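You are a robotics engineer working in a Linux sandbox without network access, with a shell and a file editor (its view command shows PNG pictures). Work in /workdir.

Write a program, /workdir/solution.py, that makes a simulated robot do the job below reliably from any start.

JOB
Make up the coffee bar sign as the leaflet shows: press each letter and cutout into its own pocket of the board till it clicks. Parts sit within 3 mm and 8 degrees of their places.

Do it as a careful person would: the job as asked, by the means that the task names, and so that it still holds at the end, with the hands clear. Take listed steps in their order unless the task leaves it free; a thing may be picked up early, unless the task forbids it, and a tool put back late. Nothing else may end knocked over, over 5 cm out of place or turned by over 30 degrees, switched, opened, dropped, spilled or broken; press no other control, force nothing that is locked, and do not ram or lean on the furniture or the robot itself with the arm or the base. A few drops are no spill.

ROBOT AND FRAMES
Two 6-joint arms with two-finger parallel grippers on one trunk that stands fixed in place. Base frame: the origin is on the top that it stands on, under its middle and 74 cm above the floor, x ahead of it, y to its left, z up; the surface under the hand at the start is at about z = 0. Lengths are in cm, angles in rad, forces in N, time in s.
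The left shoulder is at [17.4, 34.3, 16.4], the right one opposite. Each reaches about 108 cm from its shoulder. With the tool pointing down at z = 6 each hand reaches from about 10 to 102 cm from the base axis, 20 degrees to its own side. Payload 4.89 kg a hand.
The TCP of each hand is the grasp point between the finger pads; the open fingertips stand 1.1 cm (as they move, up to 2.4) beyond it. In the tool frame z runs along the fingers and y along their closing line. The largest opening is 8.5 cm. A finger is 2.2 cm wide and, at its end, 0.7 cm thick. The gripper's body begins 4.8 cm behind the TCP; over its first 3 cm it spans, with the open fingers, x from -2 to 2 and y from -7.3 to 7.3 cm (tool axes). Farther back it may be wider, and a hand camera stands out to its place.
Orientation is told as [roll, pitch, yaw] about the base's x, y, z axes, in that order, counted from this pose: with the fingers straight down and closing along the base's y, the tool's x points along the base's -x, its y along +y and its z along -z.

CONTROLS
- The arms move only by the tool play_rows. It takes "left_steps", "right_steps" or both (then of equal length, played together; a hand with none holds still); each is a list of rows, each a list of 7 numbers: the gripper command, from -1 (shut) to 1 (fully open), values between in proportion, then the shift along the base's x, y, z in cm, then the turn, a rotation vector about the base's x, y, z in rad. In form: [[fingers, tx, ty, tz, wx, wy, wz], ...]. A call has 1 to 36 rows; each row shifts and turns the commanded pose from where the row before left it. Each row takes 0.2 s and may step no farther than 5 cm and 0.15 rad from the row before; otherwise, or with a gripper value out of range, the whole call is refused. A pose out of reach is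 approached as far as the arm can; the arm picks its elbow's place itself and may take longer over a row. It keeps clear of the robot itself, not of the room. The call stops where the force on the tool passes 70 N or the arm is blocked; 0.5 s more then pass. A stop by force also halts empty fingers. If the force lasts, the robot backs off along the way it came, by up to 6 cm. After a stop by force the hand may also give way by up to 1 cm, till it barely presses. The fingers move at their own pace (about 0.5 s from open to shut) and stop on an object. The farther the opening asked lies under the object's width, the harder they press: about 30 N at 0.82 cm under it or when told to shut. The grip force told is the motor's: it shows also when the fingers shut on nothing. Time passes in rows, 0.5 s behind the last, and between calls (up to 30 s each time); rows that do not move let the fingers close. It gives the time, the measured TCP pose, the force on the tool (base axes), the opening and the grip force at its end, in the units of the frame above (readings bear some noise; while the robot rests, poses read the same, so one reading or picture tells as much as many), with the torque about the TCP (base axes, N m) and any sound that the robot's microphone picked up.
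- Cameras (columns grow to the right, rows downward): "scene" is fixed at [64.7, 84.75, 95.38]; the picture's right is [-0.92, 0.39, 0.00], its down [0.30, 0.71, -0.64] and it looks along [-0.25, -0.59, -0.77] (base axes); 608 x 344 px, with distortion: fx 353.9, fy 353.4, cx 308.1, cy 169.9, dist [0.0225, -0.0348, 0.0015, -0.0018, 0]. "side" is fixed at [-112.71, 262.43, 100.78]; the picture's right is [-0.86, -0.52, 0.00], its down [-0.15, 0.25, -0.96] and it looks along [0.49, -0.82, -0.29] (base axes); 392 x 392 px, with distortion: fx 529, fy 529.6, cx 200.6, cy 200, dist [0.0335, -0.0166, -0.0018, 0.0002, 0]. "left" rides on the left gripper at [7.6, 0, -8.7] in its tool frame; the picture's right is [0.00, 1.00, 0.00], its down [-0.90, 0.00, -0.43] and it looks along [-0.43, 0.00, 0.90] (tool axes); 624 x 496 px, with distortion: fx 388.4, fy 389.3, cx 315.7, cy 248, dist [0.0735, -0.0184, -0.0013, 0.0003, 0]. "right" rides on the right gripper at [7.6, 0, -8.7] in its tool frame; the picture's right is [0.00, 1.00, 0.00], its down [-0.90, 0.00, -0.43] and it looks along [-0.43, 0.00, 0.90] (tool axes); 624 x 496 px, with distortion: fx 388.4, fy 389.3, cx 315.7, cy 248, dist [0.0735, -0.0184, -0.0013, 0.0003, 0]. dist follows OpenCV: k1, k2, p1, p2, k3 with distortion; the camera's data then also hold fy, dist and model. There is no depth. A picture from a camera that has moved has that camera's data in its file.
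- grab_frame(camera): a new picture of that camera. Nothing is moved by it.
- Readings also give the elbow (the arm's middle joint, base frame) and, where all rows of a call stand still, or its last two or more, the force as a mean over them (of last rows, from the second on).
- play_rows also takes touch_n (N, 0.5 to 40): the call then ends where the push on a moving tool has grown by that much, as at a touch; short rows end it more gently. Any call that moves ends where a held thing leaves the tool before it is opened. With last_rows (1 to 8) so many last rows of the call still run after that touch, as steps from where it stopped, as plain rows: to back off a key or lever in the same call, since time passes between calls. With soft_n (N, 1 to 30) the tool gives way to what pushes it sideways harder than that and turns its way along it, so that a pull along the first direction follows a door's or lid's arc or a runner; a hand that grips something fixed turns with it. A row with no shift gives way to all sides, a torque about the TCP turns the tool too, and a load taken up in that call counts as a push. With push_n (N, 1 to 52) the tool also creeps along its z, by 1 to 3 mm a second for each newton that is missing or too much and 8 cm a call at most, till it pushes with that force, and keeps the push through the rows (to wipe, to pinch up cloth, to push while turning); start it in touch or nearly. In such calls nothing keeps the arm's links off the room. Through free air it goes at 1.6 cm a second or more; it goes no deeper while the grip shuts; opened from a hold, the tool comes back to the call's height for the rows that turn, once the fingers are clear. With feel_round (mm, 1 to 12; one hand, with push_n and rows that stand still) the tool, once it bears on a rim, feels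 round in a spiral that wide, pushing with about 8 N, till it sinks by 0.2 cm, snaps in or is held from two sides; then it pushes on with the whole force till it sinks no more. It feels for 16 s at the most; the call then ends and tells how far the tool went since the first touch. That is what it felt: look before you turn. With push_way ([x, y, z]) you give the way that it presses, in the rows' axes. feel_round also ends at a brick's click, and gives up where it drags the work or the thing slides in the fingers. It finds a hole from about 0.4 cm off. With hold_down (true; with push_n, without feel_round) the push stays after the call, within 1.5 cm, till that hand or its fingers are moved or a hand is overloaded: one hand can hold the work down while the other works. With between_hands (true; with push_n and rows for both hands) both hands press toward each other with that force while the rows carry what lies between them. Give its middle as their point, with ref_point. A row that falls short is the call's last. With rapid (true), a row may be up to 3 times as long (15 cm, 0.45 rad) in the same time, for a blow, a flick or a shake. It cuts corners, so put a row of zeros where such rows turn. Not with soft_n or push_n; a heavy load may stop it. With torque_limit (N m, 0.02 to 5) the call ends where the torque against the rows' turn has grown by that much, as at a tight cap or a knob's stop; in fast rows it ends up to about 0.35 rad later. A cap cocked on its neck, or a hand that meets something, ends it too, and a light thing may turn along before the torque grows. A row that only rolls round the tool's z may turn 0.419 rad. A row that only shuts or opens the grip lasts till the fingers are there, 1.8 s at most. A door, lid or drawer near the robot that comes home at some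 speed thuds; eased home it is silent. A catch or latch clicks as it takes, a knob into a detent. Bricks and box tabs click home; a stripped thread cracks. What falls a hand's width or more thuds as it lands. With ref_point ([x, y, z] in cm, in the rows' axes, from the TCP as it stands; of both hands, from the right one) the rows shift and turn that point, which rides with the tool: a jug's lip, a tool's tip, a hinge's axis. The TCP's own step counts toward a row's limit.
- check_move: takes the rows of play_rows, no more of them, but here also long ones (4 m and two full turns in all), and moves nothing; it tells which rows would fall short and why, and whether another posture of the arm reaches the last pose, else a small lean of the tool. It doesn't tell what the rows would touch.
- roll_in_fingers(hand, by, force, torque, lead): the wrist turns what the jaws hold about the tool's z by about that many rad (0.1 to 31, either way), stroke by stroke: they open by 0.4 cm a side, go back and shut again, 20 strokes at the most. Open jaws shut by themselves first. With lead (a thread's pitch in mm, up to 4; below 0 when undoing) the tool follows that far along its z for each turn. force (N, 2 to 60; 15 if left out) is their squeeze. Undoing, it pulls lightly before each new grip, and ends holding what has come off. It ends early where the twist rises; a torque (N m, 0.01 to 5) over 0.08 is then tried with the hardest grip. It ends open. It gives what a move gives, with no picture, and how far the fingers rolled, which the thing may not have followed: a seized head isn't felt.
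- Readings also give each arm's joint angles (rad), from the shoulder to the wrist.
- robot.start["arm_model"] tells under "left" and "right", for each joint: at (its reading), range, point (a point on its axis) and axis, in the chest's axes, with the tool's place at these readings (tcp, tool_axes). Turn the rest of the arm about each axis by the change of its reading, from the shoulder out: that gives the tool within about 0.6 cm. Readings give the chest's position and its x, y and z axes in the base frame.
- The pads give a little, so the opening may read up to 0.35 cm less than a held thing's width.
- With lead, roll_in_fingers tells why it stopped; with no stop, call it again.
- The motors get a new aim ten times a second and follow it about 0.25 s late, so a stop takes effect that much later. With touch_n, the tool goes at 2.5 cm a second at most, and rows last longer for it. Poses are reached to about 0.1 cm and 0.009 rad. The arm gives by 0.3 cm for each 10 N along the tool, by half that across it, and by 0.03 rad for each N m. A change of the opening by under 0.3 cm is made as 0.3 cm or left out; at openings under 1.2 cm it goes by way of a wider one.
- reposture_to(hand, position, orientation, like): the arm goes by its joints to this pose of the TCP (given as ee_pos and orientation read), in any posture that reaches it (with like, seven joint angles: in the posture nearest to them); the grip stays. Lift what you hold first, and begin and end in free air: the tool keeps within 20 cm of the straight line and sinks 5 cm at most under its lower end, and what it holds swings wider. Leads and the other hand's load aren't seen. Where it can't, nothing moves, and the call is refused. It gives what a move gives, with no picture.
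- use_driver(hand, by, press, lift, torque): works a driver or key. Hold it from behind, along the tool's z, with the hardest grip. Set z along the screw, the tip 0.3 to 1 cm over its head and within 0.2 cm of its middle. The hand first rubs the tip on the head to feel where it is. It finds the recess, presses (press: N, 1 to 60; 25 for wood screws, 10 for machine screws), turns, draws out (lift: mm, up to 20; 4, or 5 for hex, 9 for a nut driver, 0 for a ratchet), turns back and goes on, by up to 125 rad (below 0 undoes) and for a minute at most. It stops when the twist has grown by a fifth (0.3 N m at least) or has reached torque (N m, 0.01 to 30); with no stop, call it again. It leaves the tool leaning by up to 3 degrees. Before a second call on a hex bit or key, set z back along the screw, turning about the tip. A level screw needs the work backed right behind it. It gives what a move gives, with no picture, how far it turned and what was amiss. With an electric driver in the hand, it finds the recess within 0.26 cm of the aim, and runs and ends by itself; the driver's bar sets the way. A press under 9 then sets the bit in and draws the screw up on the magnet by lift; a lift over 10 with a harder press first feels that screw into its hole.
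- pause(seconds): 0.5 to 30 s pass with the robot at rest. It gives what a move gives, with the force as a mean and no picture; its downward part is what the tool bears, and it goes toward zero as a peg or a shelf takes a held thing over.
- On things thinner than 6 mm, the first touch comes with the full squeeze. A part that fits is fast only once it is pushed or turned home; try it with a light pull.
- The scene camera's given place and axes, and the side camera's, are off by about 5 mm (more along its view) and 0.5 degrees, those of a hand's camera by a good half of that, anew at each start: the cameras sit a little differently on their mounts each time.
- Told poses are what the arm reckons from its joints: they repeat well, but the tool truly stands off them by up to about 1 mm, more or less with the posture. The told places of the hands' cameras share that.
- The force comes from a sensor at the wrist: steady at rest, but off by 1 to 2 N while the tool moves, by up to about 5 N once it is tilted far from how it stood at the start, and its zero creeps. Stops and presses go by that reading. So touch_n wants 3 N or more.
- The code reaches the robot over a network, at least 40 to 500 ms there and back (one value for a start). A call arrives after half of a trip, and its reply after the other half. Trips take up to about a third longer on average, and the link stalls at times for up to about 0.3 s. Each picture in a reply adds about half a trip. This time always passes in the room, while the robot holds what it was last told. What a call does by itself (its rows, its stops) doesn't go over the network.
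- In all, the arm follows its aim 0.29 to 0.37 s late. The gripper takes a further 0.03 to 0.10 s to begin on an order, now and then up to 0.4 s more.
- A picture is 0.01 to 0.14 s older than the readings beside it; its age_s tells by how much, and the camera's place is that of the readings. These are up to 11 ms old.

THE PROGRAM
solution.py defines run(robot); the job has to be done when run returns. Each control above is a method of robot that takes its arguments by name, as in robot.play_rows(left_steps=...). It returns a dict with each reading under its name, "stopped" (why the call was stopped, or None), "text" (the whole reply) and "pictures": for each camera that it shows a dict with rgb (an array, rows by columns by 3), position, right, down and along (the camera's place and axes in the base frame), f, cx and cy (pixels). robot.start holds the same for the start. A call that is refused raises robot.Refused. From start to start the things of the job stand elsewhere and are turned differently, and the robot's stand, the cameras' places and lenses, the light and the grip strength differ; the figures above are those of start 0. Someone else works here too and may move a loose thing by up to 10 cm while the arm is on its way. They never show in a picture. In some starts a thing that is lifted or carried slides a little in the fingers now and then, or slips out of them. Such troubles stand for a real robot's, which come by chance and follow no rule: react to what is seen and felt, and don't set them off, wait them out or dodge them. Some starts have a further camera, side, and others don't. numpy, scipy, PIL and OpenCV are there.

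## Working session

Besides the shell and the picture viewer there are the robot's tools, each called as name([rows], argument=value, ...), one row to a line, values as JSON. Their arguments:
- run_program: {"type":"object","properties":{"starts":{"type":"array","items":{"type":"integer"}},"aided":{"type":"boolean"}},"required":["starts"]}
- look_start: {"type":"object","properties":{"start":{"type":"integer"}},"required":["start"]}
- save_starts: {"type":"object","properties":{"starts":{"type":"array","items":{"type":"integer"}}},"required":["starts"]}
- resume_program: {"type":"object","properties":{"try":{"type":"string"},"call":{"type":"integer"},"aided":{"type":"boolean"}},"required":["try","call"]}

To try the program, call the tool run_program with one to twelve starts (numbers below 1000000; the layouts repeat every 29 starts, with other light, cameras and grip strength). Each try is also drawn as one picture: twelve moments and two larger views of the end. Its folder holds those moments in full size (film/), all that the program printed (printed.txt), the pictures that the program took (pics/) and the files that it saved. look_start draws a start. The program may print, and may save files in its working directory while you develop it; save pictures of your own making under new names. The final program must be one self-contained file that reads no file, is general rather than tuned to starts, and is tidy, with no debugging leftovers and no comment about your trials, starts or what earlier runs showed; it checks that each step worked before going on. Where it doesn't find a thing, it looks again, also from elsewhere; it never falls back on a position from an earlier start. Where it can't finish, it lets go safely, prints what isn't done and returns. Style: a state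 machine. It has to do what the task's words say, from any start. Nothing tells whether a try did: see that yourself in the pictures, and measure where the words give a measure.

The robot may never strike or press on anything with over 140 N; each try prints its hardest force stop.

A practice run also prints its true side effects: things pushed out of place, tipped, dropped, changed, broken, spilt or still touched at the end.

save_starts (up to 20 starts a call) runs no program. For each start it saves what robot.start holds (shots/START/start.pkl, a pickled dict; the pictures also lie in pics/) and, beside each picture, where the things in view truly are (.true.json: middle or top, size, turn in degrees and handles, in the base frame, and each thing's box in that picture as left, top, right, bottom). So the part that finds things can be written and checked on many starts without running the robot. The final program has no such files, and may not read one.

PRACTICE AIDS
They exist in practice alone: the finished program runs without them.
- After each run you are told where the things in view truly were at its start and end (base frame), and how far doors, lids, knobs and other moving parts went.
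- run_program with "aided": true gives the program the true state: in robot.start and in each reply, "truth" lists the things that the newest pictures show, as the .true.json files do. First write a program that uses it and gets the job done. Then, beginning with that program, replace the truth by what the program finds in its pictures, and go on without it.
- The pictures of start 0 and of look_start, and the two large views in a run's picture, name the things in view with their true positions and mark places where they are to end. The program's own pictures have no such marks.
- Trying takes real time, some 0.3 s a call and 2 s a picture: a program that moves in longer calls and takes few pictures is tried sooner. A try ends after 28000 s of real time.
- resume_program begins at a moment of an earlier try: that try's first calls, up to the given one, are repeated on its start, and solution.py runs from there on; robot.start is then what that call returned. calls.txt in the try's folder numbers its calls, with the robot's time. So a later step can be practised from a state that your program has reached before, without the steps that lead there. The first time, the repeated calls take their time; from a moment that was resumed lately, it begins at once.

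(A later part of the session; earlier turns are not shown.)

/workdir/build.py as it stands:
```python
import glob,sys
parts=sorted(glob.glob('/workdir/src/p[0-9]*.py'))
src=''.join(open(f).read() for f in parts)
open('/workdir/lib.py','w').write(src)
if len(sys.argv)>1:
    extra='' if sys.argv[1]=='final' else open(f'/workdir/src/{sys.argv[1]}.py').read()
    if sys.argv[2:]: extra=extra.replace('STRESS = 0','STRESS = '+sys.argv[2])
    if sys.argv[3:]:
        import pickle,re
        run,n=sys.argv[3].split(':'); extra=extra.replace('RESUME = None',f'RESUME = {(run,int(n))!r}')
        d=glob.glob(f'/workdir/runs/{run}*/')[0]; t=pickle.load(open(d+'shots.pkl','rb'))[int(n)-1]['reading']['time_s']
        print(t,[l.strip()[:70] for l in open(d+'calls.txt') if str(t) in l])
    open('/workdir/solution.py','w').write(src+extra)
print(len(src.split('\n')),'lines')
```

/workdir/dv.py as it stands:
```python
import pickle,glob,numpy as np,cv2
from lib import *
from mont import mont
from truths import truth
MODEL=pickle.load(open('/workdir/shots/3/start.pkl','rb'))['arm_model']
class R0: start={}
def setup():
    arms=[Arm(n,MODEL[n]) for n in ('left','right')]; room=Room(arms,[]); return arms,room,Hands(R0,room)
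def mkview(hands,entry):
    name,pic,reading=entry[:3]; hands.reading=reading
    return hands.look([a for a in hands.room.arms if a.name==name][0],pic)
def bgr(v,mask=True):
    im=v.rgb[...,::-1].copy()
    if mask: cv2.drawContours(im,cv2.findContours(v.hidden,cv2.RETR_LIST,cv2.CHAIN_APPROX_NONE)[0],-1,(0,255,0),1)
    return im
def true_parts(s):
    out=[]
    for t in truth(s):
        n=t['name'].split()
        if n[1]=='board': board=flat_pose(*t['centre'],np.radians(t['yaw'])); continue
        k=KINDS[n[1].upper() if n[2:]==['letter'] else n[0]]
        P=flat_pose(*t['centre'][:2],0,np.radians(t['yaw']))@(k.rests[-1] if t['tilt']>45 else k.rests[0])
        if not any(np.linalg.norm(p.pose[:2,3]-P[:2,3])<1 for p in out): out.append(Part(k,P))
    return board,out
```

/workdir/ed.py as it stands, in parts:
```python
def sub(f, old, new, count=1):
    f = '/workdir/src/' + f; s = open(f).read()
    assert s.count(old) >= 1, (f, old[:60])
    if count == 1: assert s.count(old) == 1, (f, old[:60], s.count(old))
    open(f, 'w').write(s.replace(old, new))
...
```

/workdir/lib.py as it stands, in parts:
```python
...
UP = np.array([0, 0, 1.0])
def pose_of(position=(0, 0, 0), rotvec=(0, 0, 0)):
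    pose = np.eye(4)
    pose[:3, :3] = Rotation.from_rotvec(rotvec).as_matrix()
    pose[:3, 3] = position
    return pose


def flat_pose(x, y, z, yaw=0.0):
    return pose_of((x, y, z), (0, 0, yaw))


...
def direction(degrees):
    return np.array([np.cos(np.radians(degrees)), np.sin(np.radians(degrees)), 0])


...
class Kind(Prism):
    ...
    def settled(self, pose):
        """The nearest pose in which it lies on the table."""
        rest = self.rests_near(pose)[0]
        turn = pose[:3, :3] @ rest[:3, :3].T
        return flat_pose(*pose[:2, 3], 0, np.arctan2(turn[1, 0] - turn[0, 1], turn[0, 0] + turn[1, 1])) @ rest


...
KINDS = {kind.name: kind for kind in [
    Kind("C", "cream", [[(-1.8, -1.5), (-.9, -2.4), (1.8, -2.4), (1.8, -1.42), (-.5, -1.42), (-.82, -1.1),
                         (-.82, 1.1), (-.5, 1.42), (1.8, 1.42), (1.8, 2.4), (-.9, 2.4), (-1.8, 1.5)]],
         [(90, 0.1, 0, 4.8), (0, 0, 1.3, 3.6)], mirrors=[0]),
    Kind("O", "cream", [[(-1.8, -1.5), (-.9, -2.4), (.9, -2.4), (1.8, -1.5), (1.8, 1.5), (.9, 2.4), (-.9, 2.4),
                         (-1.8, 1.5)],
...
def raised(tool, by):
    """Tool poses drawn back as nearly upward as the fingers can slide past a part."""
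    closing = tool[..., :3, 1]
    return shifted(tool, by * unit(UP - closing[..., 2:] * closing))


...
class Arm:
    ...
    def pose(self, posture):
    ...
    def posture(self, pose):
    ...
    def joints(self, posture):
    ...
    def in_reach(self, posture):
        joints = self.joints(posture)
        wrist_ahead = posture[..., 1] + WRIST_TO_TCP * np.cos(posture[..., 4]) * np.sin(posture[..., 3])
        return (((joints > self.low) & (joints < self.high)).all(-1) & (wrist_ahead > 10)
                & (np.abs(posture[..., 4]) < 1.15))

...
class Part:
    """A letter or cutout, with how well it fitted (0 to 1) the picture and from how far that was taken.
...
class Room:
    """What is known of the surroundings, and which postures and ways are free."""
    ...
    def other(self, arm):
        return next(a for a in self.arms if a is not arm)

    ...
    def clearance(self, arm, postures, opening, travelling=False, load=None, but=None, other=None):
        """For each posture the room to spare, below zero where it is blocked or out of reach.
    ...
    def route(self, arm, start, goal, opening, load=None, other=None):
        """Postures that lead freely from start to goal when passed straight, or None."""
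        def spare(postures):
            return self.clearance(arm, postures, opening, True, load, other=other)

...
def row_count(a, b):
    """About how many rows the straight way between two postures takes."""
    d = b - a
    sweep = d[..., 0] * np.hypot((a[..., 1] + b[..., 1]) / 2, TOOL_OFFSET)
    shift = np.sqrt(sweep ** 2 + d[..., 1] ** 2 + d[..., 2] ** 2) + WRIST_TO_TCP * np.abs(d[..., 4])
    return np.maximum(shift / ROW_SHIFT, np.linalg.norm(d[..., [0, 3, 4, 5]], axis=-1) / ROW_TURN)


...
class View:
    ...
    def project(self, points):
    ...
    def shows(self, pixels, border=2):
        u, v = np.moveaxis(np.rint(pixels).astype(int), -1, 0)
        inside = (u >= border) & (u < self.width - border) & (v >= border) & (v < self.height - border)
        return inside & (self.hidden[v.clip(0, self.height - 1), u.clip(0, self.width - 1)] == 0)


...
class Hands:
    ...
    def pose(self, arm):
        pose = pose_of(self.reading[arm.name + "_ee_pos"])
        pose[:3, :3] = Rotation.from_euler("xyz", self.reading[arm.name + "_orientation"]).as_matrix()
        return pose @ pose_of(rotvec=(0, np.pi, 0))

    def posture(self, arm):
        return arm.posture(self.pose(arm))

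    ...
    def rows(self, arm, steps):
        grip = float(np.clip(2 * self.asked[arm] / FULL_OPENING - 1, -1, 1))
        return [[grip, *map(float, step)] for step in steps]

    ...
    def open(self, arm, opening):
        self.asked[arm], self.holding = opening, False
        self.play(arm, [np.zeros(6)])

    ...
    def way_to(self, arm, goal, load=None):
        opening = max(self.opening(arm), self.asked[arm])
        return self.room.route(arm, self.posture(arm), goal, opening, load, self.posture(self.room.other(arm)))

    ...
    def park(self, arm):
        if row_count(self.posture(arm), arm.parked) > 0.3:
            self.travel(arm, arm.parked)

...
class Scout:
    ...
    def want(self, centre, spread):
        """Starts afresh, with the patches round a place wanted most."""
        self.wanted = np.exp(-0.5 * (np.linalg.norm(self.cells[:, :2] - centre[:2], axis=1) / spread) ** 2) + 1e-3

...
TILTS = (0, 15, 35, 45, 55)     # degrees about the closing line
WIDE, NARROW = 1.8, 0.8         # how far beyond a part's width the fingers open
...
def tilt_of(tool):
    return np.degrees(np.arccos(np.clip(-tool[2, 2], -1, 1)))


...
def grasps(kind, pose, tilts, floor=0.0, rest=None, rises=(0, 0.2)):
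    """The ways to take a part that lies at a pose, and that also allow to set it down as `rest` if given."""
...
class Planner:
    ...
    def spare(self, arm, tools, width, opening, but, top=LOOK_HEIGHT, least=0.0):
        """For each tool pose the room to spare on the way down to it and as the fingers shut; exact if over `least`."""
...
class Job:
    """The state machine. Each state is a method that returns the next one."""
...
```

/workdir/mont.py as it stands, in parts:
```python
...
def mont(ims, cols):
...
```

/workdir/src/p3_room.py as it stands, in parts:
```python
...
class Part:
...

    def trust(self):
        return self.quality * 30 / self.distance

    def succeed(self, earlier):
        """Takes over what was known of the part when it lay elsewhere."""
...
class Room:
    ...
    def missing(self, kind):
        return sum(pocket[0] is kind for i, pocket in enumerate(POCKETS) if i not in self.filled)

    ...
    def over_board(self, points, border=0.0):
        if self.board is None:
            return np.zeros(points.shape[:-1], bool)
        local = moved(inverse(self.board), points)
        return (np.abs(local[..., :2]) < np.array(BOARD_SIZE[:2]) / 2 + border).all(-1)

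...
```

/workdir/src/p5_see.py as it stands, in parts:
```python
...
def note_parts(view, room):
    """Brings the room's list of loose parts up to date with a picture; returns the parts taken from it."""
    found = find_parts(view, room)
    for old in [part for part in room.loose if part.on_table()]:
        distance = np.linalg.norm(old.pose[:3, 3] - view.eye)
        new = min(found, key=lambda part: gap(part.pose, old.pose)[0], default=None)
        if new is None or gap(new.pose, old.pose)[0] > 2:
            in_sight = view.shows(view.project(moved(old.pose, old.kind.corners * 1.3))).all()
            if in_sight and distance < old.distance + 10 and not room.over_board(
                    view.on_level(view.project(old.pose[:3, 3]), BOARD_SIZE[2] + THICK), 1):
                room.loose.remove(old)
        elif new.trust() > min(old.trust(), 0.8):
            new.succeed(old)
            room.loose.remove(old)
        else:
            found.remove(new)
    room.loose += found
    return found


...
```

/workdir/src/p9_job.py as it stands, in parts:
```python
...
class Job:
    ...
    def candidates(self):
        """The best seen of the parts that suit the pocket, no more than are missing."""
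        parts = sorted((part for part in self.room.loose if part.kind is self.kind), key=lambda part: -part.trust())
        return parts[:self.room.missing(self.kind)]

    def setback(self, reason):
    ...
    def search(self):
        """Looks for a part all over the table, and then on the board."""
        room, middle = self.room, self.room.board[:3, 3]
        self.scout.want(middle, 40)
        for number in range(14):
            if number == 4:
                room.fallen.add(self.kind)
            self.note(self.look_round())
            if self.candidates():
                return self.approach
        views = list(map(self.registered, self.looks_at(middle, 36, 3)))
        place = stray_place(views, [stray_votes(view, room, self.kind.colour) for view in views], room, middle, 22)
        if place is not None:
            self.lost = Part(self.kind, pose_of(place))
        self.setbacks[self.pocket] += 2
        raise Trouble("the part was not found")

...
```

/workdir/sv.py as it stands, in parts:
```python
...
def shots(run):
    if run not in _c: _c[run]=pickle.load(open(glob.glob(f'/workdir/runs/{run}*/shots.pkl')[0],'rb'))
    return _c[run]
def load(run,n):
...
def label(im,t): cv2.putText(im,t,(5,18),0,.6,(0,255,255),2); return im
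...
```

```bash
cd /workdir && cat > t_e.py <<'E'
from sv import *
run='023_start194'; P=np.array([30.4,46.5,1.0]); ims=[]
for e in shots(run)[:84]:
    n=e['n']; 
    if e['state'] not in('survey','search','look_below'): continue
    e,room,hands,arm,v=load(run,n); px=v.project(P[None])[0]
    inside=0<px[0]<624 and 0<px[1]<496
    had=[k for k,p,*_ in e['loose'] if np.linalg.norm(p[:2,3]-P[:2])<2]
    if inside:
        print(n,e['state'],arm.name,px.round(),'dist',np.linalg.norm(v.eye-P).round(),'shown',v.shows(px[None])[0],had)
        im=bgr(v); cv2.circle(im,tuple(np.int32(px)),30,(0,0,255),1); ims.append(label(im,str(n)))
M=mont(ims[:12],4); s=min(1,1600/M.shape[1]); cv2.imwrite('v/see.png',cv2.resize(M,None,fx=s,fy=s,interpolation=cv2.INTER_AREA))
E
python t_e.py
```

```text
3 survey left [317. 158.] dist 49.0 shown True []
10 look_below left [152. 467.] dist 32.0 shown False ['E']
25 look_below right [371. 346.] dist 24.0 shown True ['E']
29 look_below right [453. 432.] dist 30.0 shown False ['F']
33 search right [490. 449.] dist 62.0 shown False ['F']
36 search left [200. 190.] dist 45.0 shown True ['F']
39 search left [580. 133.] dist 66.0 shown True ['F']
41 search left [  3. 312.] dist 48.0 shown True ['F']
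45 search left [561. 388.] dist 71.0 shown False ['F']
46 search left [600. 352.] dist 68.0 shown True ['F']
47 search left [455. 460.] dist 60.0 shown True ['F']
51 search left [268.  17.] dist 44.0 shown True ['F']
53 search left [201. 192.] dist 45.0 shown True ['F']
61 search left [558. 385.] dist 71.0 shown False ['F']
64 search right [339. 478.] dist 61.0 shown False ['F']
67 search right [238. 438.] dist 71.0 shown False ['F']
69 search left [552. 177.] dist 61.0 shown True ['F']
70 search left [346.  32.] dist 47.0 shown True ['F']
73 search left [ 89. 332.] dist 46.0 shown True ['F']
78 search left [559. 389.] dist 71.0 shown False ['F']
79 search left [600. 348.] dist 68.0 shown True ['F']
80 search left [575. 212.] dist 55.0 shown True ['F']
82 search left [ 99. 430.] dist 59.0 shown False ['F']
```

View /workdir/v/see.png

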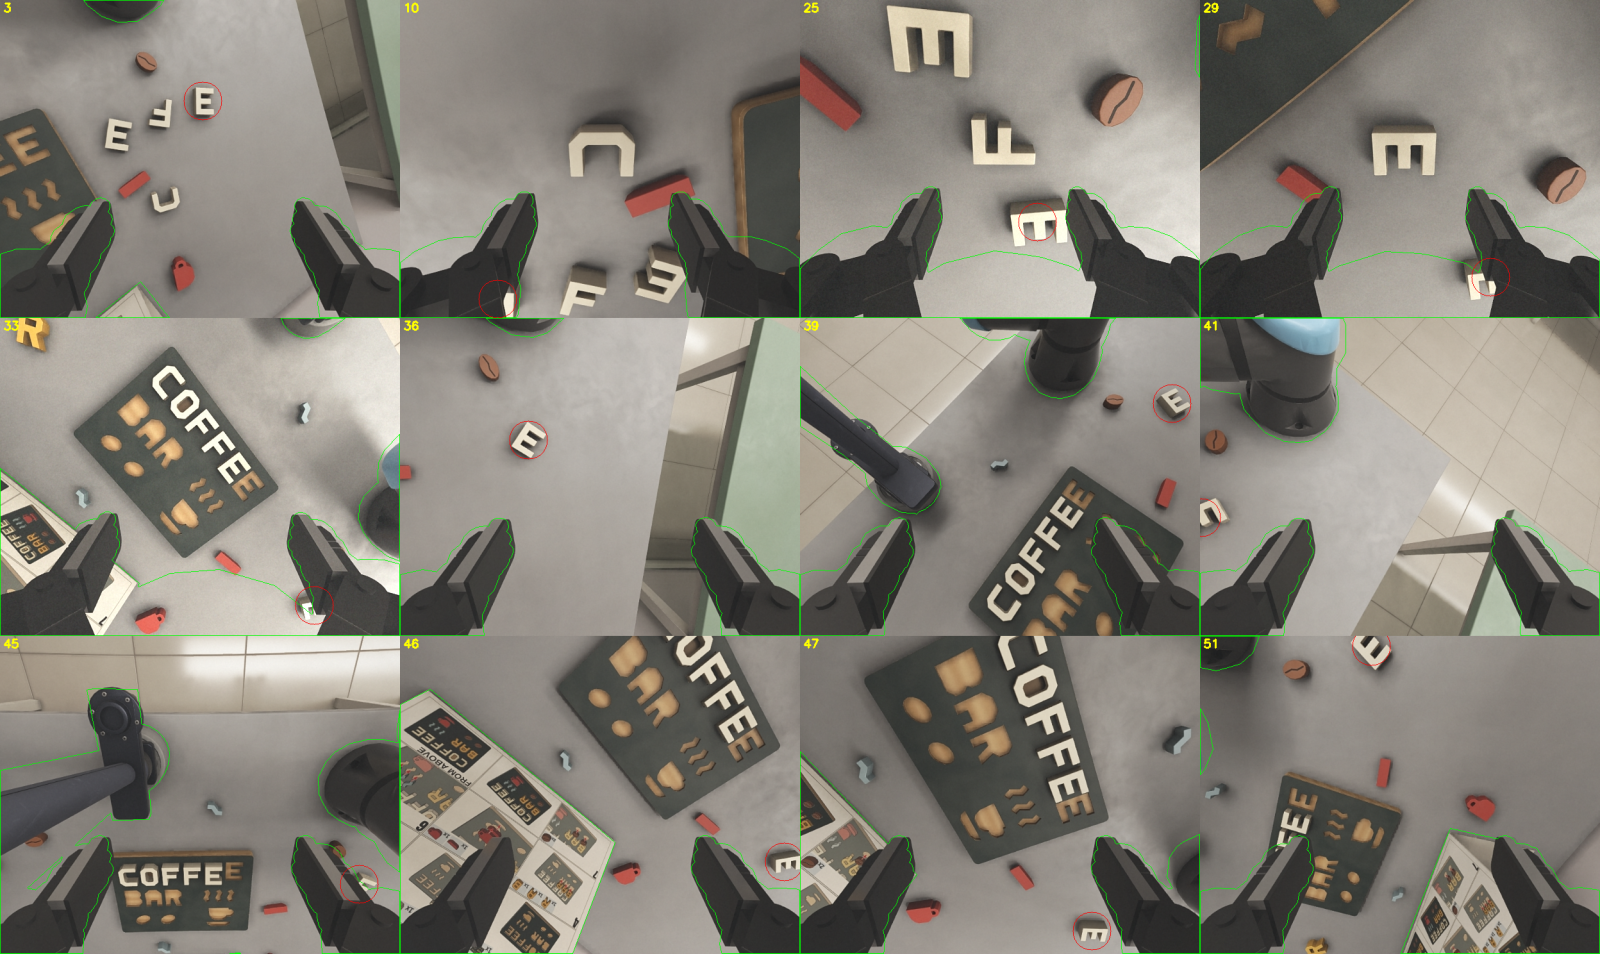

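```bash
cd /workdir && python - <<'E'
from ed import *
sub('p5_see.py','''        distance = np.linalg.norm(old.pose[:3, 3] - view.eye)
''','''        close = np.linalg.norm(old.pose[:3, 3] - view.eye) < old.distance + 10
''')
sub('p5_see.py','''            if in_sight and distance < old.distance + 10 and not room.over_board(''','''            if in_sight and close and not room.over_board(''')
sub('p5_see.py','''        elif new.trust() > min(old.trust(), 0.8):
''','''        elif (new.quality > min(old.quality, 0.65 if close and new.kind is old.kind else 0.8)
              or not room.missing(old.kind)):
''')
sub('p3_room.py','''    def trust(self):
        return self.quality * 30 / self.distance

''','')
sub('p9_job.py','''        parts = sorted((part for part in self.room.loose if part.kind is self.kind), key=lambda part: -part.trust())
        return parts[:self.room.missing(self.kind)]
''','''        parts = [part for part in self.room.loose if part.kind is self.kind]
        return sorted(parts, key=lambda part: part.distance / (part.quality + 0.01))[:self.room.missing(self.kind)]
''')
sub('p9_job.py','''        self.scout.want(middle, 40)
        for number in range(14):
''','''        self.scout.want(middle, 40)
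        for part in room.loose:     # it may have been taken for another
            part.quality = min(part.quality, 0.55)
        for number in range(14):
''')
E
python build.py; ./lg.sh 023_start195 80 86 200 | grep -v "^   play . n=[0-9]*  t=\|choose" | head -50
```

```text
2187 lines
   look #80 left
      near fit [-0.002,-0.026,-0.024,0.001,-0.001,-0.043] 0.70 36
   look #81 left
      near fit [0.015,-0.005,-0.01,-0.0,-0.0,0.001] 0.60 26
carry [14 bean] 
align [14 bean] 
   look #82 left
      fit_held [-0.007,0.001,-0.003,0.002,-0.001,0.005]
      fit_board [0.022,-0.108,0.009,-0.001,-0.001,-0.001] 0.84 166
insert [14 bean] 
   play l n=5 {'touch_n': 6} t=526.1 at [39.86,8.03,5.98] F=[-0.7,-0.7,0.4] op=2.45 off [0.008,-0.034,1.371,0.001,0.002,-0.002]  
   play l n=14 {'touch_n': 4} t=528.6 at [39.88,8.04,5.01] F=[-0.4,-0.5,0.8] op=2.45 off [0.028,-0.024,0.401,0.001,0.002,-0.002] STOP 9: touch
   play l n=11 {'touch_n': 4} t=531.9 at [39.98,8.11,5.04] F=[-0.4,-0.5,0.3] op=2.45 off [0.128,0.046,0.431,0.001,0.002,-0.002] STOP 7: touch
   play l n=12 {'touch_n': 4} t=535.3 at [39.8,8.05,4.97] F=[0.2,-0.3,0.3] op=2.45 off [-0.052,-0.014,0.361,-0.001,0.001,0.006] STOP 8: touch
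   play l n=6 {'push_n': 8.0,'push_way': [0,0,-1]} t=537.2 at [39.85,8.05,4.71] F=[-1.4,1.0,8.3] op=2.45 off [-0.002,-0.014,0.101,-0.002,0.0,0.006]  
press [14 bean] 
   play l n=6 {'push_n': 22.0,'push_way': [0,0,-1]} t=539.0 at [39.84,8.08,4.25] F=[-1.3,4.9,17.4] op=2.45 off [-0.012,0.016,-0.359,0.002,-0.003,0.004]  snap
release [14 bean] 
approach [15 bean] 
   BARRED right [16.4,34.24,2.62] [1.07,71.78,2.62,0.5,-0.63,-2.32]
approach [15 bean] 
   BARRED right [16.4,34.24,2.62] [1.07,71.78,2.62,0.5,-0.63,0.83]
approach [15 bean] 
   BARRED left [16.64,34.26,2.37] [0.24,8.47,2.37,0.95,0.14,-0.1]
approach [15 bean] 
look_below [15 bean] 
   look #83 right
      note_parts bean:0.88@[14.9,34.1]
approach [15 bean] 
   BARRED left [15.09,32.92,2.81] [-0.57,12.55,2.81,0.42,0.46,-0.77]
approach [15 bean] 
   BARRED left [15.09,32.92,2.81] [-0.57,12.55,2.81,0.42,0.46,2.37]
approach [15 bean] 
   BARRED left [15.1,32.86,2.55] [-0.67,12.81,2.55,0.62,0.51,-0.6]
approach [15 bean] 
   BARRED left [15.1,32.86,2.55] [-0.67,12.81,2.55,0.62,0.51,2.54]
approach [15 bean] 
   BARRED right [16.67,34.29,2.37] [1.04,71.32,2.37,0.72,-0.71,0.64]
approach [15 bean] 
   BARRED left [15.12,32.67,2.32] [-0.75,13.03,2.32,0.83,0.55,-0.45]
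approach [15 bean] 
!!! SETBACK bean no hand can bring the part to its pocket
approach [15 bean] 
locate [15 bean] 
   look #84 left
      fit_board [0.078,-0.056,-0.002,-0.0,-0.0,-0.002] 0.79 25
      note_parts bean:0.97@[15.0,34.0]
approach [15 bean] 
!!! SETBACK bean no hand can bring the part to its pocket
approach [15 bean] 
```

```bash
cd /workdir && tail -n +1 runs/023_start195/calls.txt | grep -n "check_move" | tail -14 | cut -c1-260; grep -h BARRED runs/0{19,2}*/log.txt | sort | uniq | head -60; python -c "
import pickle
m=pickle.load(open('shots/3/start.pkl','rb'))['arm_model']['left']; print(m['range']); print(m['point'])"
```

```text
331:331 489.4 s check_move
343:343 510.1 s check_move
344:344 510.3 s check_move
367:367 546.8 s check_move
368:368 547.2 s check_move
369:369 547.5 s check_move
370:370 547.8 s check_move
371:371 547.9 s check_move
375:375 558.0 s check_move
376:376 558.4 s check_move
377:377 558.8 s check_move
378:378 559.1 s check_move
379:379 559.4 s check_move
380:380 559.6 s check_move
   BARRED left [15.09, 32.92, 2.81] [-0.57, 12.55, 2.81, 0.42, 0.46, -0.77]
   BARRED left [15.09, 32.92, 2.81] [-0.57, 12.55, 2.81, 0.42, 0.46, 2.37]
   BARRED left [15.1, 32.86, 2.55] [-0.67, 12.81, 2.55, 0.62, 0.51, -0.6]
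   BARRED left [15.1, 32.86, 2.55] [-0.67, 12.81, 2.55, 0.62, 0.51, 2.54]
   BARRED left [15.12, 32.67, 2.32] [-0.75, 13.03, 2.32, 0.83, 0.55, -0.45]
   BARRED left [16.64, 34.26, 2.37] [0.24, 8.47, 2.37, 0.95, 0.14, -0.1]
   BARRED left [17.53, 50.05, 2.67] [0.78, 13.85, 2.67, 0.4, 0.47, -0.82]
   BARRED left [17.53, 50.05, 2.67] [0.78, 13.85, 2.67, 0.4, 0.47, 2.32]
   BARRED left [17.81, 50.01, 2.57] [0.67, 14.23, 2.57, 0.61, 0.54, -0.64]
   BARRED left [17.81, 50.01, 2.57] [0.67, 14.23, 2.57, 0.61, 0.54, 2.51]
   BARRED left [21.89, -42.68, 3.06] [-1.23, 85.11, 3.06, -0.0, -0.0, -0.72]
   BARRED left [21.89, -42.68, 3.06] [-1.23, 85.11, 3.06, -0.0, -0.0, 2.42]
   BARRED right [16.29, 34.23, 2.89] [1.1, 72.65, 2.89, 0.35, -0.51, -2.21]
   BARRED right [16.4, 34.24, 2.62] [1.07, 71.78, 2.62, 0.5, -0.63, -2.32]
   BARRED right [16.4, 34.24, 2.62] [1.07, 71.78, 2.62, 0.5, -0.63, 0.83]
   BARRED right [16.67, 34.29, 2.37] [1.04, 71.32, 2.37, 0.72, -0.71, 0.64]
   BARRED right [22.0, 42.5, 3.23] [1.23, 84.95, 3.23, -0.0, -0.0, -0.71]
   BARRED right [22.08, 42.5, 3.23] [1.23, 84.96, 3.23, -0.0, -0.0, 2.44]
[[-2.96706, 2.96706], [-1.65806, 1.95477], [0.0, 0.0], [0.03491, 2.86234], [-1.15192, 4.76475], [-2.96706, 2.96706], [-3.05433, 3.05433]]
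[[6.0, 42.0, 0.0], [1.79, 28.86, 0.0], [1.79, 28.86, 0.0], [11.71, 39.44, 42.05], [49.04, 27.49, 42.37], [45.17, 15.4, 42.37], [54.7, 12.36, 32.37]]
```

```bash
cd /workdir && cat > src/dev_reach.py <<'E'

def run(robot):
    import pickle, glob
    S = pickle.load(open(glob.glob('/workdir/runs/023_start195/shots.pkl')[0], 'rb')); e = S[83]
    class Shim:
        start = {**robot.start, **S[0]['start']}
        def __getattr__(self, n, real=robot): return getattr(real, n)
    robot = Shim(); job = Job(robot); hands = job.hands; room = job.room
    room.board, room.leaflet, room.filled = e['board'], e['leaflet'], set(e['filled'])
    part = Part(KINDS['bean'], KINDS['bean'].settled([x for x in S[84]['loose'] if x[0] == 'bean'][0][1])); room.loose = [part]
    out = open('log.txt', 'w'); r2 = lambda v: np.round(v, 2).tolist(); res = []
    options = grasps(part.kind, part.pose, TILTS + (25,), rises=(0,))
    for arm in room.arms:
        hands.park(room.other(arm)); hands.asked[arm] = 4.3
        for g in options:
            tool = part.pose @ g.tool
            sp = job.planner.spare(arm, tool[None], g.width, g.width + WIDE, part, least=-3)[0]
            if sp <= -3: continue
            way = hands.way_to(arm, arm.posture(raised(tool, 7)))
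            if way is None:
                print(arm.name, g.width, round(tilt_of(tool)), r2(sp), r2(arm.posture(tool)), 'NO WAY', file=out); continue
            postures = np.vstack([np.linspace(a, b, 7)[1:] for a, b in zip(way, way[1:])])
            poses = [hands.pose(arm), *arm.pose(postures), tool]
            a = robot.check_move(**{arm.name + "_steps": hands.rows(arm, map(step_between, poses, poses[1:]))})
            print(arm.name, g.width, round(tilt_of(tool)), r2(sp), r2(arm.posture(tool)), r2(arm.joints(arm.posture(tool))), len(poses) - 1, a['text'][:420].replace('\n', ' '), file=out)
    out.close()
E
python build.py dev_reach; python - <<'E'
import pickle
S=pickle.load(open('/workdir/runs/023_start195/shots.pkl','rb')); print(S[83]['reading']['time_s'])
E
sed -n 378,386p runs/023_start195/calls.txt
```

```text
2187 lines
562.7
378 559.1 s check_move
379 559.4 s check_move
380 559.6 s check_move
381 562.7 s play_rows
382 562.8 s grab_frame
383 564.4 s play_rows
384 564.5 s grab_frame
385 566.4 s play_rows
386 566.5 s grab_frame
```

resume_program(try="023_start195", call=381)

```text
start 195: the program crashed; ended at 563 s after 0 calls; force stops 0; side effects: none; picture: runs/024_start195/film.png
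truly, at the start (base frame, cm): sign board middle [29.2, 1.7, 0.9], turned 176.0 degrees; cream c letter middle [22.7, 43.3, 1.0], turned -13.0 degrees; cream o letter middle [16.9, -23.3, 1.0], turned 118.0 degrees; cream f letter middle [26.9, -41.4, 1.0], turned 97.0 degrees; cream f letter middle [24.4, 30.8, 1.0], turned 123.0 degrees; cream e letter middle [49.9, 41.9, 1.0], turned 92.0 degrees; cream e letter middle [41.5, 38.0, 1.0], turned 95.0 degrees; yellow b letter middle [36.4, -33.6, 1.0], turned -165.0 degrees; yellow a letter middle [45.2, -37.8, 1.0], turned 61.0 degrees; yellow r letter middle [29.4, -33.9, 1.0], turned -166.0 degrees; cup cutout middle [37.9, 22.3, 1.0], turned -32.0 degrees; saucer cutout middle [50.1, 29.4, 0.6], turned -60.0 degrees; steam cutout middle [52.9, -21.4, 1.0], turned 71.0 degrees; steam cutout middle [51.8, -28.7, 1.0], turned 113.0 degrees; steam cutout middle [30.3, 17.9, 1.0], turned -148.0 degrees; bean cutout middle [14.9, 34.1, 1.0], turned -23.0 degrees
truly, at the end (base frame, cm): sign board middle [29.2, 1.6, 0.9], turned 175.0 degrees; cream c letter middle [40.1, -6.5, 2.3], turned 176.0 degrees; cream o letter middle [35.5, -6.2, 2.3], turned 176.0 degrees; cream f letter middle [26.4, -5.4, 2.3], turned 175.0 degrees; cream f letter middle [31.0, -5.8, 2.3], turned 175.0 degrees; cream e letter middle [17.2, -4.7, 2.3], turned 175.0 degrees; cream e letter middle [21.8, -5.1, 2.3], turned 176.0 degrees; yellow b letter middle [40.7, 1.1, 2.3], turned 175.0 degrees; yellow a letter middle [36.1, 1.4, 2.3], turned 176.0 degrees; yellow r letter middle [31.6, 1.8, 2.3], turned 175.0 degrees; cup cutout middle [20.9, 8.0, 2.3], turned 176.0 degrees; saucer cutout middle [21.8, 11.3, 2.3], turned 176.0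 degrees; steam cutout middle [18.4, 2.4, 2.3], turned -4.0 degrees; steam cutout middle [21.1, 2.2, 2.3], turned 176.0 degrees; steam cutout middle [23.7, 2.0, 2.3], turned 176.0 degrees; bean cutout middle [14.9, 34.1, 1.0], turned -23.0 degrees
Traceback (most recent call last):
  File "solution.py", line 2196, in run
    part = Part(KINDS['bean'], KINDS['bean'].settled([x for x in S[84]['loose'] if x[0] == 'bean'][0][1])); room.loose = [part]
                                                     ~~~~~~~~~~~~~~~~~~~~~~~~~~~~~~~~~~~~~~~~~~~~~^^^
IndexError: list index out of range
```

```bash
cd /workdir && sed -i "s/x for x in S\[84\]\['loose'\]/x for x in S[82]['loose']/" src/dev_reach.py && python build.py dev_reach
```

```text
2187 lines
```

resume_program(try="023_start195", call=381)

```text
start 195: the program ran to its end; ended at 567 s after 14 calls; force stops 0; side effects: none; picture: runs/025_start195/film.png
truly, at the start (base frame, cm): sign board middle [29.2, 1.7, 0.9], turned 176.0 degrees; cream c letter middle [22.7, 43.3, 1.0], turned -13.0 degrees; cream o letter middle [16.9, -23.3, 1.0], turned 118.0 degrees; cream f letter middle [26.9, -41.4, 1.0], turned 97.0 degrees; cream f letter middle [24.4, 30.8, 1.0], turned 123.0 degrees; cream e letter middle [49.9, 41.9, 1.0], turned 92.0 degrees; cream e letter middle [41.5, 38.0, 1.0], turned 95.0 degrees; yellow b letter middle [36.4, -33.6, 1.0], turned -165.0 degrees; yellow a letter middle [45.2, -37.8, 1.0], turned 61.0 degrees; yellow r letter middle [29.4, -33.9, 1.0], turned -166.0 degrees; cup cutout middle [37.9, 22.3, 1.0], turned -32.0 degrees; saucer cutout middle [50.1, 29.4, 0.6], turned -60.0 degrees; steam cutout middle [52.9, -21.4, 1.0], turned 71.0 degrees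; steam cutout middle [51.8, -28.7, 1.0], turned 113.0 degrees; steam cutout middle [30.3, 17.9, 1.0], turned -148.0 degrees; bean cutout middle [14.9, 34.1, 1.0], turned -23.0 degrees
truly, at the end (base frame, cm): sign board middle [29.2, 1.6, 0.9], turned 175.0 degrees; cream c letter middle [40.1, -6.5, 2.3], turned 176.0 degrees; cream o letter middle [35.5, -6.2, 2.3], turned 176.0 degrees; cream f letter middle [26.4, -5.4, 2.3], turned 175.0 degrees; cream f letter middle [31.0, -5.8, 2.3], turned 175.0 degrees; cream e letter middle [17.2, -4.7, 2.3], turned 175.0 degrees; cream e letter middle [21.8, -5.1, 2.3], turned 176.0 degrees; yellow b letter middle [40.7, 1.1, 2.3], turned 175.0 degrees; yellow a letter middle [36.1, 1.4, 2.3], turned 176.0 degrees; yellow r letter middle [31.6, 1.8, 2.3], turned 175.0 degrees; cup cutout middle [20.9, 8.0, 2.3], turned 176.0 degrees; saucer cutout middle [21.8, 11.3, 2.3], turned 176.0 degrees; steam cutout middle [18.4, 2.4, 2.3], turned -4.0 degrees; steam cutout middle [21.1, 2.2, 2.3], turned 176.0 degrees; steam cutout middle [23.7, 2.0, 2.3], turned 176.0 degrees; bean cutout middle [14.9, 34.1, 1.0], turned -23.0 degrees
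```

```bash
cd /workdir && cat runs/025_start195/log.txt | cut -c1-520 | head -40
```

```text
left 2.5 55 0.16 [0.24, 8.47, 2.37, 0.95, 0.14, -0.1] [-0.24, 0.08, 2.56, 1.69, 1.71, -0.1] 7 left hand would fall short: row 4, 5, 6 (row 4: the arm would meet the robot's body; short by 0.4 cm and 0.017 rad; another posture of the arm reaches the last pose)
left 2.5 45 -1.67 [0.26, 8.04, 2.62, 0.78, 0.13, -0.13] [-0.26, -0.12, 2.64, 1.74, 1.7, -0.13] 13 left hand would fall short: row 11, 12, 13 (row 11: the arm would meet the robot's body; short by 1.0 cm and 0.035 rad; no clear posture reaches the last pose from here; it does with the tool turned by [-0.14, 0.175, 0.14] rad about the base axes)
left 2.5 35 -1.36 [0.29, 7.62, 2.89, 0.6, 0.12, 2.96] NO WAY
left 3.6 55 -1.5 [-0.78, 12.93, 2.32, 0.82, 0.57, 2.67] [0.78, 0.09, 2.6, 1.87, 2.14, 2.67] 7 left hand would fall short: row 7 (row 7: the arm would meet the robot's body; short by 6.6 cm and 0.0 rad; no clear posture reaches the last pose from here; it does with the tool turned by [0.192, -0.087, -0.157] rad about the base axes)
left 3.6 55 -0.23 [-0.78, 12.93, 2.32, 0.82, 0.57, -0.47] [0.78, 0.09, 2.6, 1.87, 2.14, -0.47] 7 left hand would fall short: row 7 (row 7: the arm would meet the robot's body; short by 6.6 cm and 0.0 rad; no clear posture reaches the last pose from here; it does with the tool turned by [0.192, -0.087, -0.157] rad about the base axes)
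left 3.6 45 -0.33 [-0.7, 12.74, 2.55, 0.61, 0.53, 2.51] [0.7, -0.1, 2.68, 1.98, 2.1, 2.51] 13 left hand would fall short: row 13 (row 13: the arm would meet the robot's body; short by 6.3 cm and 0.0 rad; no clear posture reaches the last pose from here; it does with the tool turned by [-0.035, 0.367, 0.367] rad about the base axes)
left 3.6 45 -0.33 [-0.7, 12.74, 2.55, 0.61, 0.53, -0.63] [0.7, -0.1, 2.68, 1.98, 2.1, -0.63] 7 left hand would fall short: row 7 (row 7: the arm would meet the robot's body; short by 6.3 cm and 0.0 rad; no clear posture reaches the last pose from here; it does with the tool turned by [-0.035, 0.367, 0.367] rad about the base axes)
right 2.5 55 -1.44 [1.04, 71.05, 2.37, 0.68, -0.74, -2.45] [1.04, 1.09, 0.82, 1.23, 0.83, -2.45] 7 right hand would fall short: row 7 (row 7: the arm would meet the robot's body; short by 5.7 cm and 0.0 rad; another posture of the arm reaches the last pose)
right 2.5 55 0.16 [1.04, 71.05, 2.37, 0.68, -0.74, 0.69] [1.04, 1.09, 0.82, 1.23, 0.83, 0.69] 7 right hand would fall short: row 7 (row 7: the arm would meet the robot's body; short by 5.7 cm and 0.0 rad; another posture of the arm reaches the last pose)
right 2.5 45 0.05 [1.07, 71.78, 2.62, 0.5, -0.63, -2.32] [1.07, 1.01, 0.94, 1.45, 0.94, -2.32] 7 right hand would fall short: row 7 (row 7: the arm would meet the robot's body; short by 6.0 cm and 0.0 rad; another posture of the arm reaches the last pose)
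right 2.5 45 0.05 [1.07, 71.78, 2.62, 0.5, -0.63, 0.83] [1.07, 1.01, 0.94, 1.45, 0.94, 0.83] 7 right hand would fall short: row 7 (row 7: the arm would meet the robot's body; short by 6.0 cm and 0.0 rad; another posture of the arm reaches the last pose)
right 2.5 35 0.08 [1.1, 72.65, 2.89, 0.35, -0.51, -2.21] [1.1, 0.94, 1.03, 1.63, 1.06, -2.21] 7 right hand would fall short: row 7 (row 7: the arm would meet the robot's body; short by 6.0 cm and 0.0 rad; another posture of the arm reaches the last pose)
right 2.5 35 -1.96 [1.1, 72.65, 2.89, 0.35, -0.51, 0.94] [1.1, 0.94, 1.03, 1.63, 1.06, 0.94] 7 right hand would fall short: row 7 (row 7: the arm would meet the robot's body; short by 6.0 cm and 0.0 rad; another posture of the arm reaches the last pose)
right 2.5 25 -1.31 [1.15, 73.52, 3.1, 0.22, -0.38, -2.11] [1.15, 0.89, 1.11, 1.77, 1.19, -2.11] 7 right hand would fall short: row 7 (row 7: the arm would meet the robot's body; short by 6.3 cm and 0.0 rad; another posture of the arm reaches the last pose)
```

```bash
cd /workdir && cat src/dev_probe.py; cat t_probe.py t_probe2.py; ls runs/00[1-8]* | head -30; find . -name "probe*" | head
```

```text
def run(robot):
    import pickle
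    model = pickle.load(open('/workdir/shots/3/start.pkl', 'rb'))['arm_model']
    arms = [Arm(n, model[n]) for n in ('left', 'right')]; room = Room(arms, []); h = Hands(robot, room); a = arms[0]
    h.asked[a] = 4.3; base = shifted(h.pose(a), (0.03, 0, -0.1)); z0 = base[2, 3] - 0.78
    for mode in ({}, {'soft_n': 2}):
      for x, y in [(0, 0), (0.1, 0), (-0.1, 0), (-0.2, 0), (-0.3, 0), (0, 0.1), (0, 0.2), (0, -0.1), (-0.13, 0.1), (-0.13, 0.2), (-0.13, -0.1), (0.2, 0)]:
        aim = shifted(base, (x, y, 0))
        h.play(a, h.steps_through(a, (shifted(h.pose(a), (0, 0, base[2, 3] - h.pose(a)[2, 3])), 0.4), (aim, 0.4)))
        f0 = np.array(h.reading['left_force']); trim = 0.5 * (aim - h.pose(a))[:2, 3]
        h.play(a, [(*trim, -0.2, 0, 0, 0)] + [(0, 0, -0.12, 0, 0, 0)] * 12, touch_n=4)
        s = f'{x} {y}: at {np.round((h.pose(a) - base)[:2, 3], 2)} depth {z0 - h.pose(a)[2, 3]:.2f}'
        h.play(a, [np.zeros(6)] * 6, push_n=8, push_way=[0, 0, -1], **mode)
        print(s, f'pushed {np.round((h.pose(a) - base)[:2, 3], 2)} {z0 - h.pose(a)[2, 3]:.2f}', np.round(h.reading['left_force'] - f0, 1), h.reading['left_opening'], h.reading.get('heard') or '')
from dv import *
import re
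out=pickle.load(open('runs/012_start119/probe.pkl','rb'))
hs=[25, 14, 10, 7, 5, 4, 3, 2, 1, 0][4:]
im=np.full((900,1400,3),255,np.uint8); px=lambda p:(int(700-p[1]*10),int(500-p[0]*10))
for c in [(6,42),(6,-42),(0,0)]: cv2.circle(im,px(c),77 if c[0] else 53,(0,0,0),1)
for name,P,op,npre,bad,t,sp in out:
    first=max([hs[b-npre] if b>=npre else 7 for b in bad],default=-1)
    col=(0,160,0) if not bad else (0,0,255) if first>1 else (255,0,255)
    cv2.circle(im,px(P[:2,3]),4,col,-1)
    cv2.line(im,px(P[:2,3]),px(moved(P,(8,0,-10))[:2]),col,1)
    if bad:
        cv2.putText(im,f'{name[0]}{first} {sp[3:].min():.1f}',px(P[:2,3]),0,.45,(0,0,0),1)
cv2.imwrite('v/see.png',im[150:650])
print([(round(sp[3:].min(),1)) for *_,bad,t,sp in out if bad], sum(sp[3:].min()>0 for *_,bad,t,sp in out))
print(set(re.search(r'\(row \d+: ([^;]*)',t).group(1) for *_,bad,t,sp in out if bad))
from dv import *
out=pickle.load(open('runs/012_start119/probe.pkl','rb'))
hs=[5, 4, 3, 2, 1, 0]
arms,room,hands=setup()
rows=[]
for name,P,op,npre,bad,t,sp in out:
    arm=[a for a in arms if a.name==name][0]; oth=room.other(arm)
    first=max([hs[b-npre] if b>=npre else 7 for b in bad],default=-1)
    h=max(first,0); post=arm.posture(shifted(P,h*UP))
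    B=arm.balls(post,op); O=oth.balls(oth.parked)
    D=lambda A,C:(np.linalg.norm(A[:,None,:3]-C[None,:,:3],axis=-1)-A[:,None,3]-C[None,:,3])
    def mn(A,C,oa,oc): d=D(A,C); i,j=np.unravel_index(d.argmin(),d.shape); return (round(d.min(),1),int(i+oa),int(j+oc))
    own=mn(B[22:],B[:11],22,0); other=mn(B[3:],O,3,0); fore=mn(B[27:],B[14:22],27,14)
    mast=min(solid_gaps(s,np.eye(4),B[None,3:,:3],B[3:,3])[0] for s in MAST)
    rows.append((bool(bad),name[0],first,own,other,fore,round(mast,1),arm.joints(post).round(2)[1:4].tolist()))
np.set_printoptions(legacy='1.25')
for r in rows:
    if r[0]: print(r[1:])
print('ok ones, least:')
for k in (3,4,5): print(sorted(r[k] for r in rows if not r[0])[:14])
print(sorted(r[6] for r in rows if not r[0])[:10], sorted(r[7][0] for r in rows if not r[0])[:10], sorted(r[7][1] for r in rows if not r[0])[-10:])
runs/003_start3:
calls.txt
film
film.png
pics
printed.txt
snap_001.pkl
snap_002.pkl
snap_003.pkl
snap_004.pkl
snap_005.pkl
snap_006.pkl
snap_007.pkl
snap_008.pkl
snap_009.pkl
snap_010.pkl
snap_011.pkl
snap_012.pkl
snap_013.pkl
snap_014.pkl
snap_015.pkl
snap_016.pkl
solution.py

runs/004_start21:
a_right_015.pkl
a_right_016.pkl
b_right_013.pkl
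b_right_014.pkl
bean_left_031.pkl
./runs/012_start119/probe.pkl
```

```bash
cd /workdir && cat > src/dev_reach.py <<'E'

def run(robot):
    import pickle, glob
    S = pickle.load(open(glob.glob('/workdir/runs/023_start195/shots.pkl')[0], 'rb')); e = S[83]
    class Shim:
        start = {**robot.start, **S[0]['start']}
        def __getattr__(self, n, real=robot): return getattr(real, n)
    robot = Shim(); job = Job(robot); hands = job.hands; room = job.room
    room.board, room.leaflet, room.filled = e['board'], e['leaflet'], set(e['filled'])
    for arm in room.arms: hands.park(arm)
    rng = np.random.default_rng(1); res = []
    free = Room(room.arms, []); free.right_wall = -200
    for arm in room.arms:
        hands.open(arm, 5.0)
    for k in range(1400):
        arm = room.arms[k % 2]
        while True:
            c = [room.arms[0].base, room.arms[1].base, np.zeros(3)][rng.choice(3, p=[.42, .42, .16])]
            p = c + rng.uniform(8, 26) * direction(rng.uniform(-110, 110)) + rng.choice([2.5, 3, 5, 10]) * UP
            tilt = np.radians(rng.choice([0, 15, 35, 45, 55])) * rng.choice([-1, 1])
            tool = flat_pose(*p, rng.uniform(0, 2 * np.pi)) @ pose_of(rotvec=(0, np.pi + tilt, 0))
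            goal = arm.posture(tool)
            if not arm.in_reach(goal): continue
            sp = free.clearance(arm, goal[None], 5.0, True)[0]
            if not -4 < sp < 1.2 or tool[2, 3] < 2: continue
            near = goal + rng.normal(size=(200, 6)) * (0.15, 5, 5, 0.15, 0.15, 0.1)
            cl = np.array(free.clearance(arm, near, 5.0, True)); ok = np.nonzero(cl > min(3, cl.max() - 0.01))[0]
            if cl.max() < 1.5: continue
            begin = near[ok[row_count(goal, near[ok]).argmin()]]
            way = free.route(arm, hands.posture(arm), begin, 5.0, other=hands.posture(room.other(arm)))
            if way is not None and len(way) <= 3: break
        pre = np.vstack([np.linspace(a, b, 7)[1:] for a, b in zip(way, way[1:])])
        postures = np.vstack([pre, np.linspace(begin, goal + 0.3 * (goal - begin), 25)[1:]])
        poses = [hands.pose(arm), *arm.pose(postures)]
        try: t = robot.check_move(**{arm.name + "_steps": hands.rows(arm, map(step_between, poses, poses[1:]))})['text']
        except robot.Refused as r: continue
        res.append((arm.name, postures, len(pre), t))
    pickle.dump(dict(res=res, now={a.name: hands.posture(a) for a in room.arms}), open('probe.pkl', 'wb'))
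E
python build.py dev_reach
```

```text
2187 lines
```

resume_program(try="023_start195", call=381)

```text
start 195: the program ran to its end; ended at 754 s after 1403 calls; force stops 0; side effects: none; picture: runs/026_start195/film.png
truly, at the start (base frame, cm): sign board middle [29.2, 1.7, 0.9], turned 176.0 degrees; cream c letter middle [22.7, 43.3, 1.0], turned -13.0 degrees; cream o letter middle [16.9, -23.3, 1.0], turned 118.0 degrees; cream f letter middle [26.9, -41.4, 1.0], turned 97.0 degrees; cream f letter middle [24.4, 30.8, 1.0], turned 123.0 degrees; cream e letter middle [49.9, 41.9, 1.0], turned 92.0 degrees; cream e letter middle [41.5, 38.0, 1.0], turned 95.0 degrees; yellow b letter middle [36.4, -33.6, 1.0], turned -165.0 degrees; yellow a letter middle [45.2, -37.8, 1.0], turned 61.0 degrees; yellow r letter middle [29.4, -33.9, 1.0], turned -166.0 degrees; cup cutout middle [37.9, 22.3, 1.0], turned -32.0 degrees; saucer cutout middle [50.1, 29.4, 0.6], turned -60.0 degrees; steam cutout middle [52.9, -21.4, 1.0], turned 71.0 degrees; steam cutout middle [51.8, -28.7, 1.0], turned 113.0 degrees; steam cutout middle [30.3, 17.9, 1.0], turned -148.0 degrees; bean cutout middle [14.9, 34.1, 1.0], turned -23.0 degrees
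truly, at the end (base frame, cm): sign board middle [29.2, 1.6, 0.9], turned 175.0 degrees; cream c letter middle [40.1, -6.5, 2.3], turned 176.0 degrees; cream o letter middle [35.5, -6.2, 2.3], turned 176.0 degrees; cream f letter middle [26.4, -5.4, 2.3], turned 175.0 degrees; cream f letter middle [31.0, -5.8, 2.3], turned 175.0 degrees; cream e letter middle [17.2, -4.7, 2.3], turned 175.0 degrees; cream e letter middle [21.8, -5.1, 2.3], turned 176.0 degrees; yellow b letter middle [40.7, 1.1, 2.3], turned 175.0 degrees; yellow a letter middle [36.1, 1.4, 2.3], turned 176.0 degrees; yellow r letter middle [31.6, 1.8, 2.3], turned 175.0 degrees; cup cutout middle [20.9, 8.0, 2.3], turned 176.0 degrees; saucer cutout middle [21.8, 11.3, 2.3], turned 176.0 degrees; steam cutout middle [18.4, 2.4, 2.3], turned -4.0 degrees; steam cutout middle [21.1, 2.2, 2.3], turned 176.0 degrees; steam cutout middle [23.7, 2.0, 2.3], turned 176.0 degrees; bean cutout middle [14.9, 34.1, 1.0], turned -23.0 degrees
```

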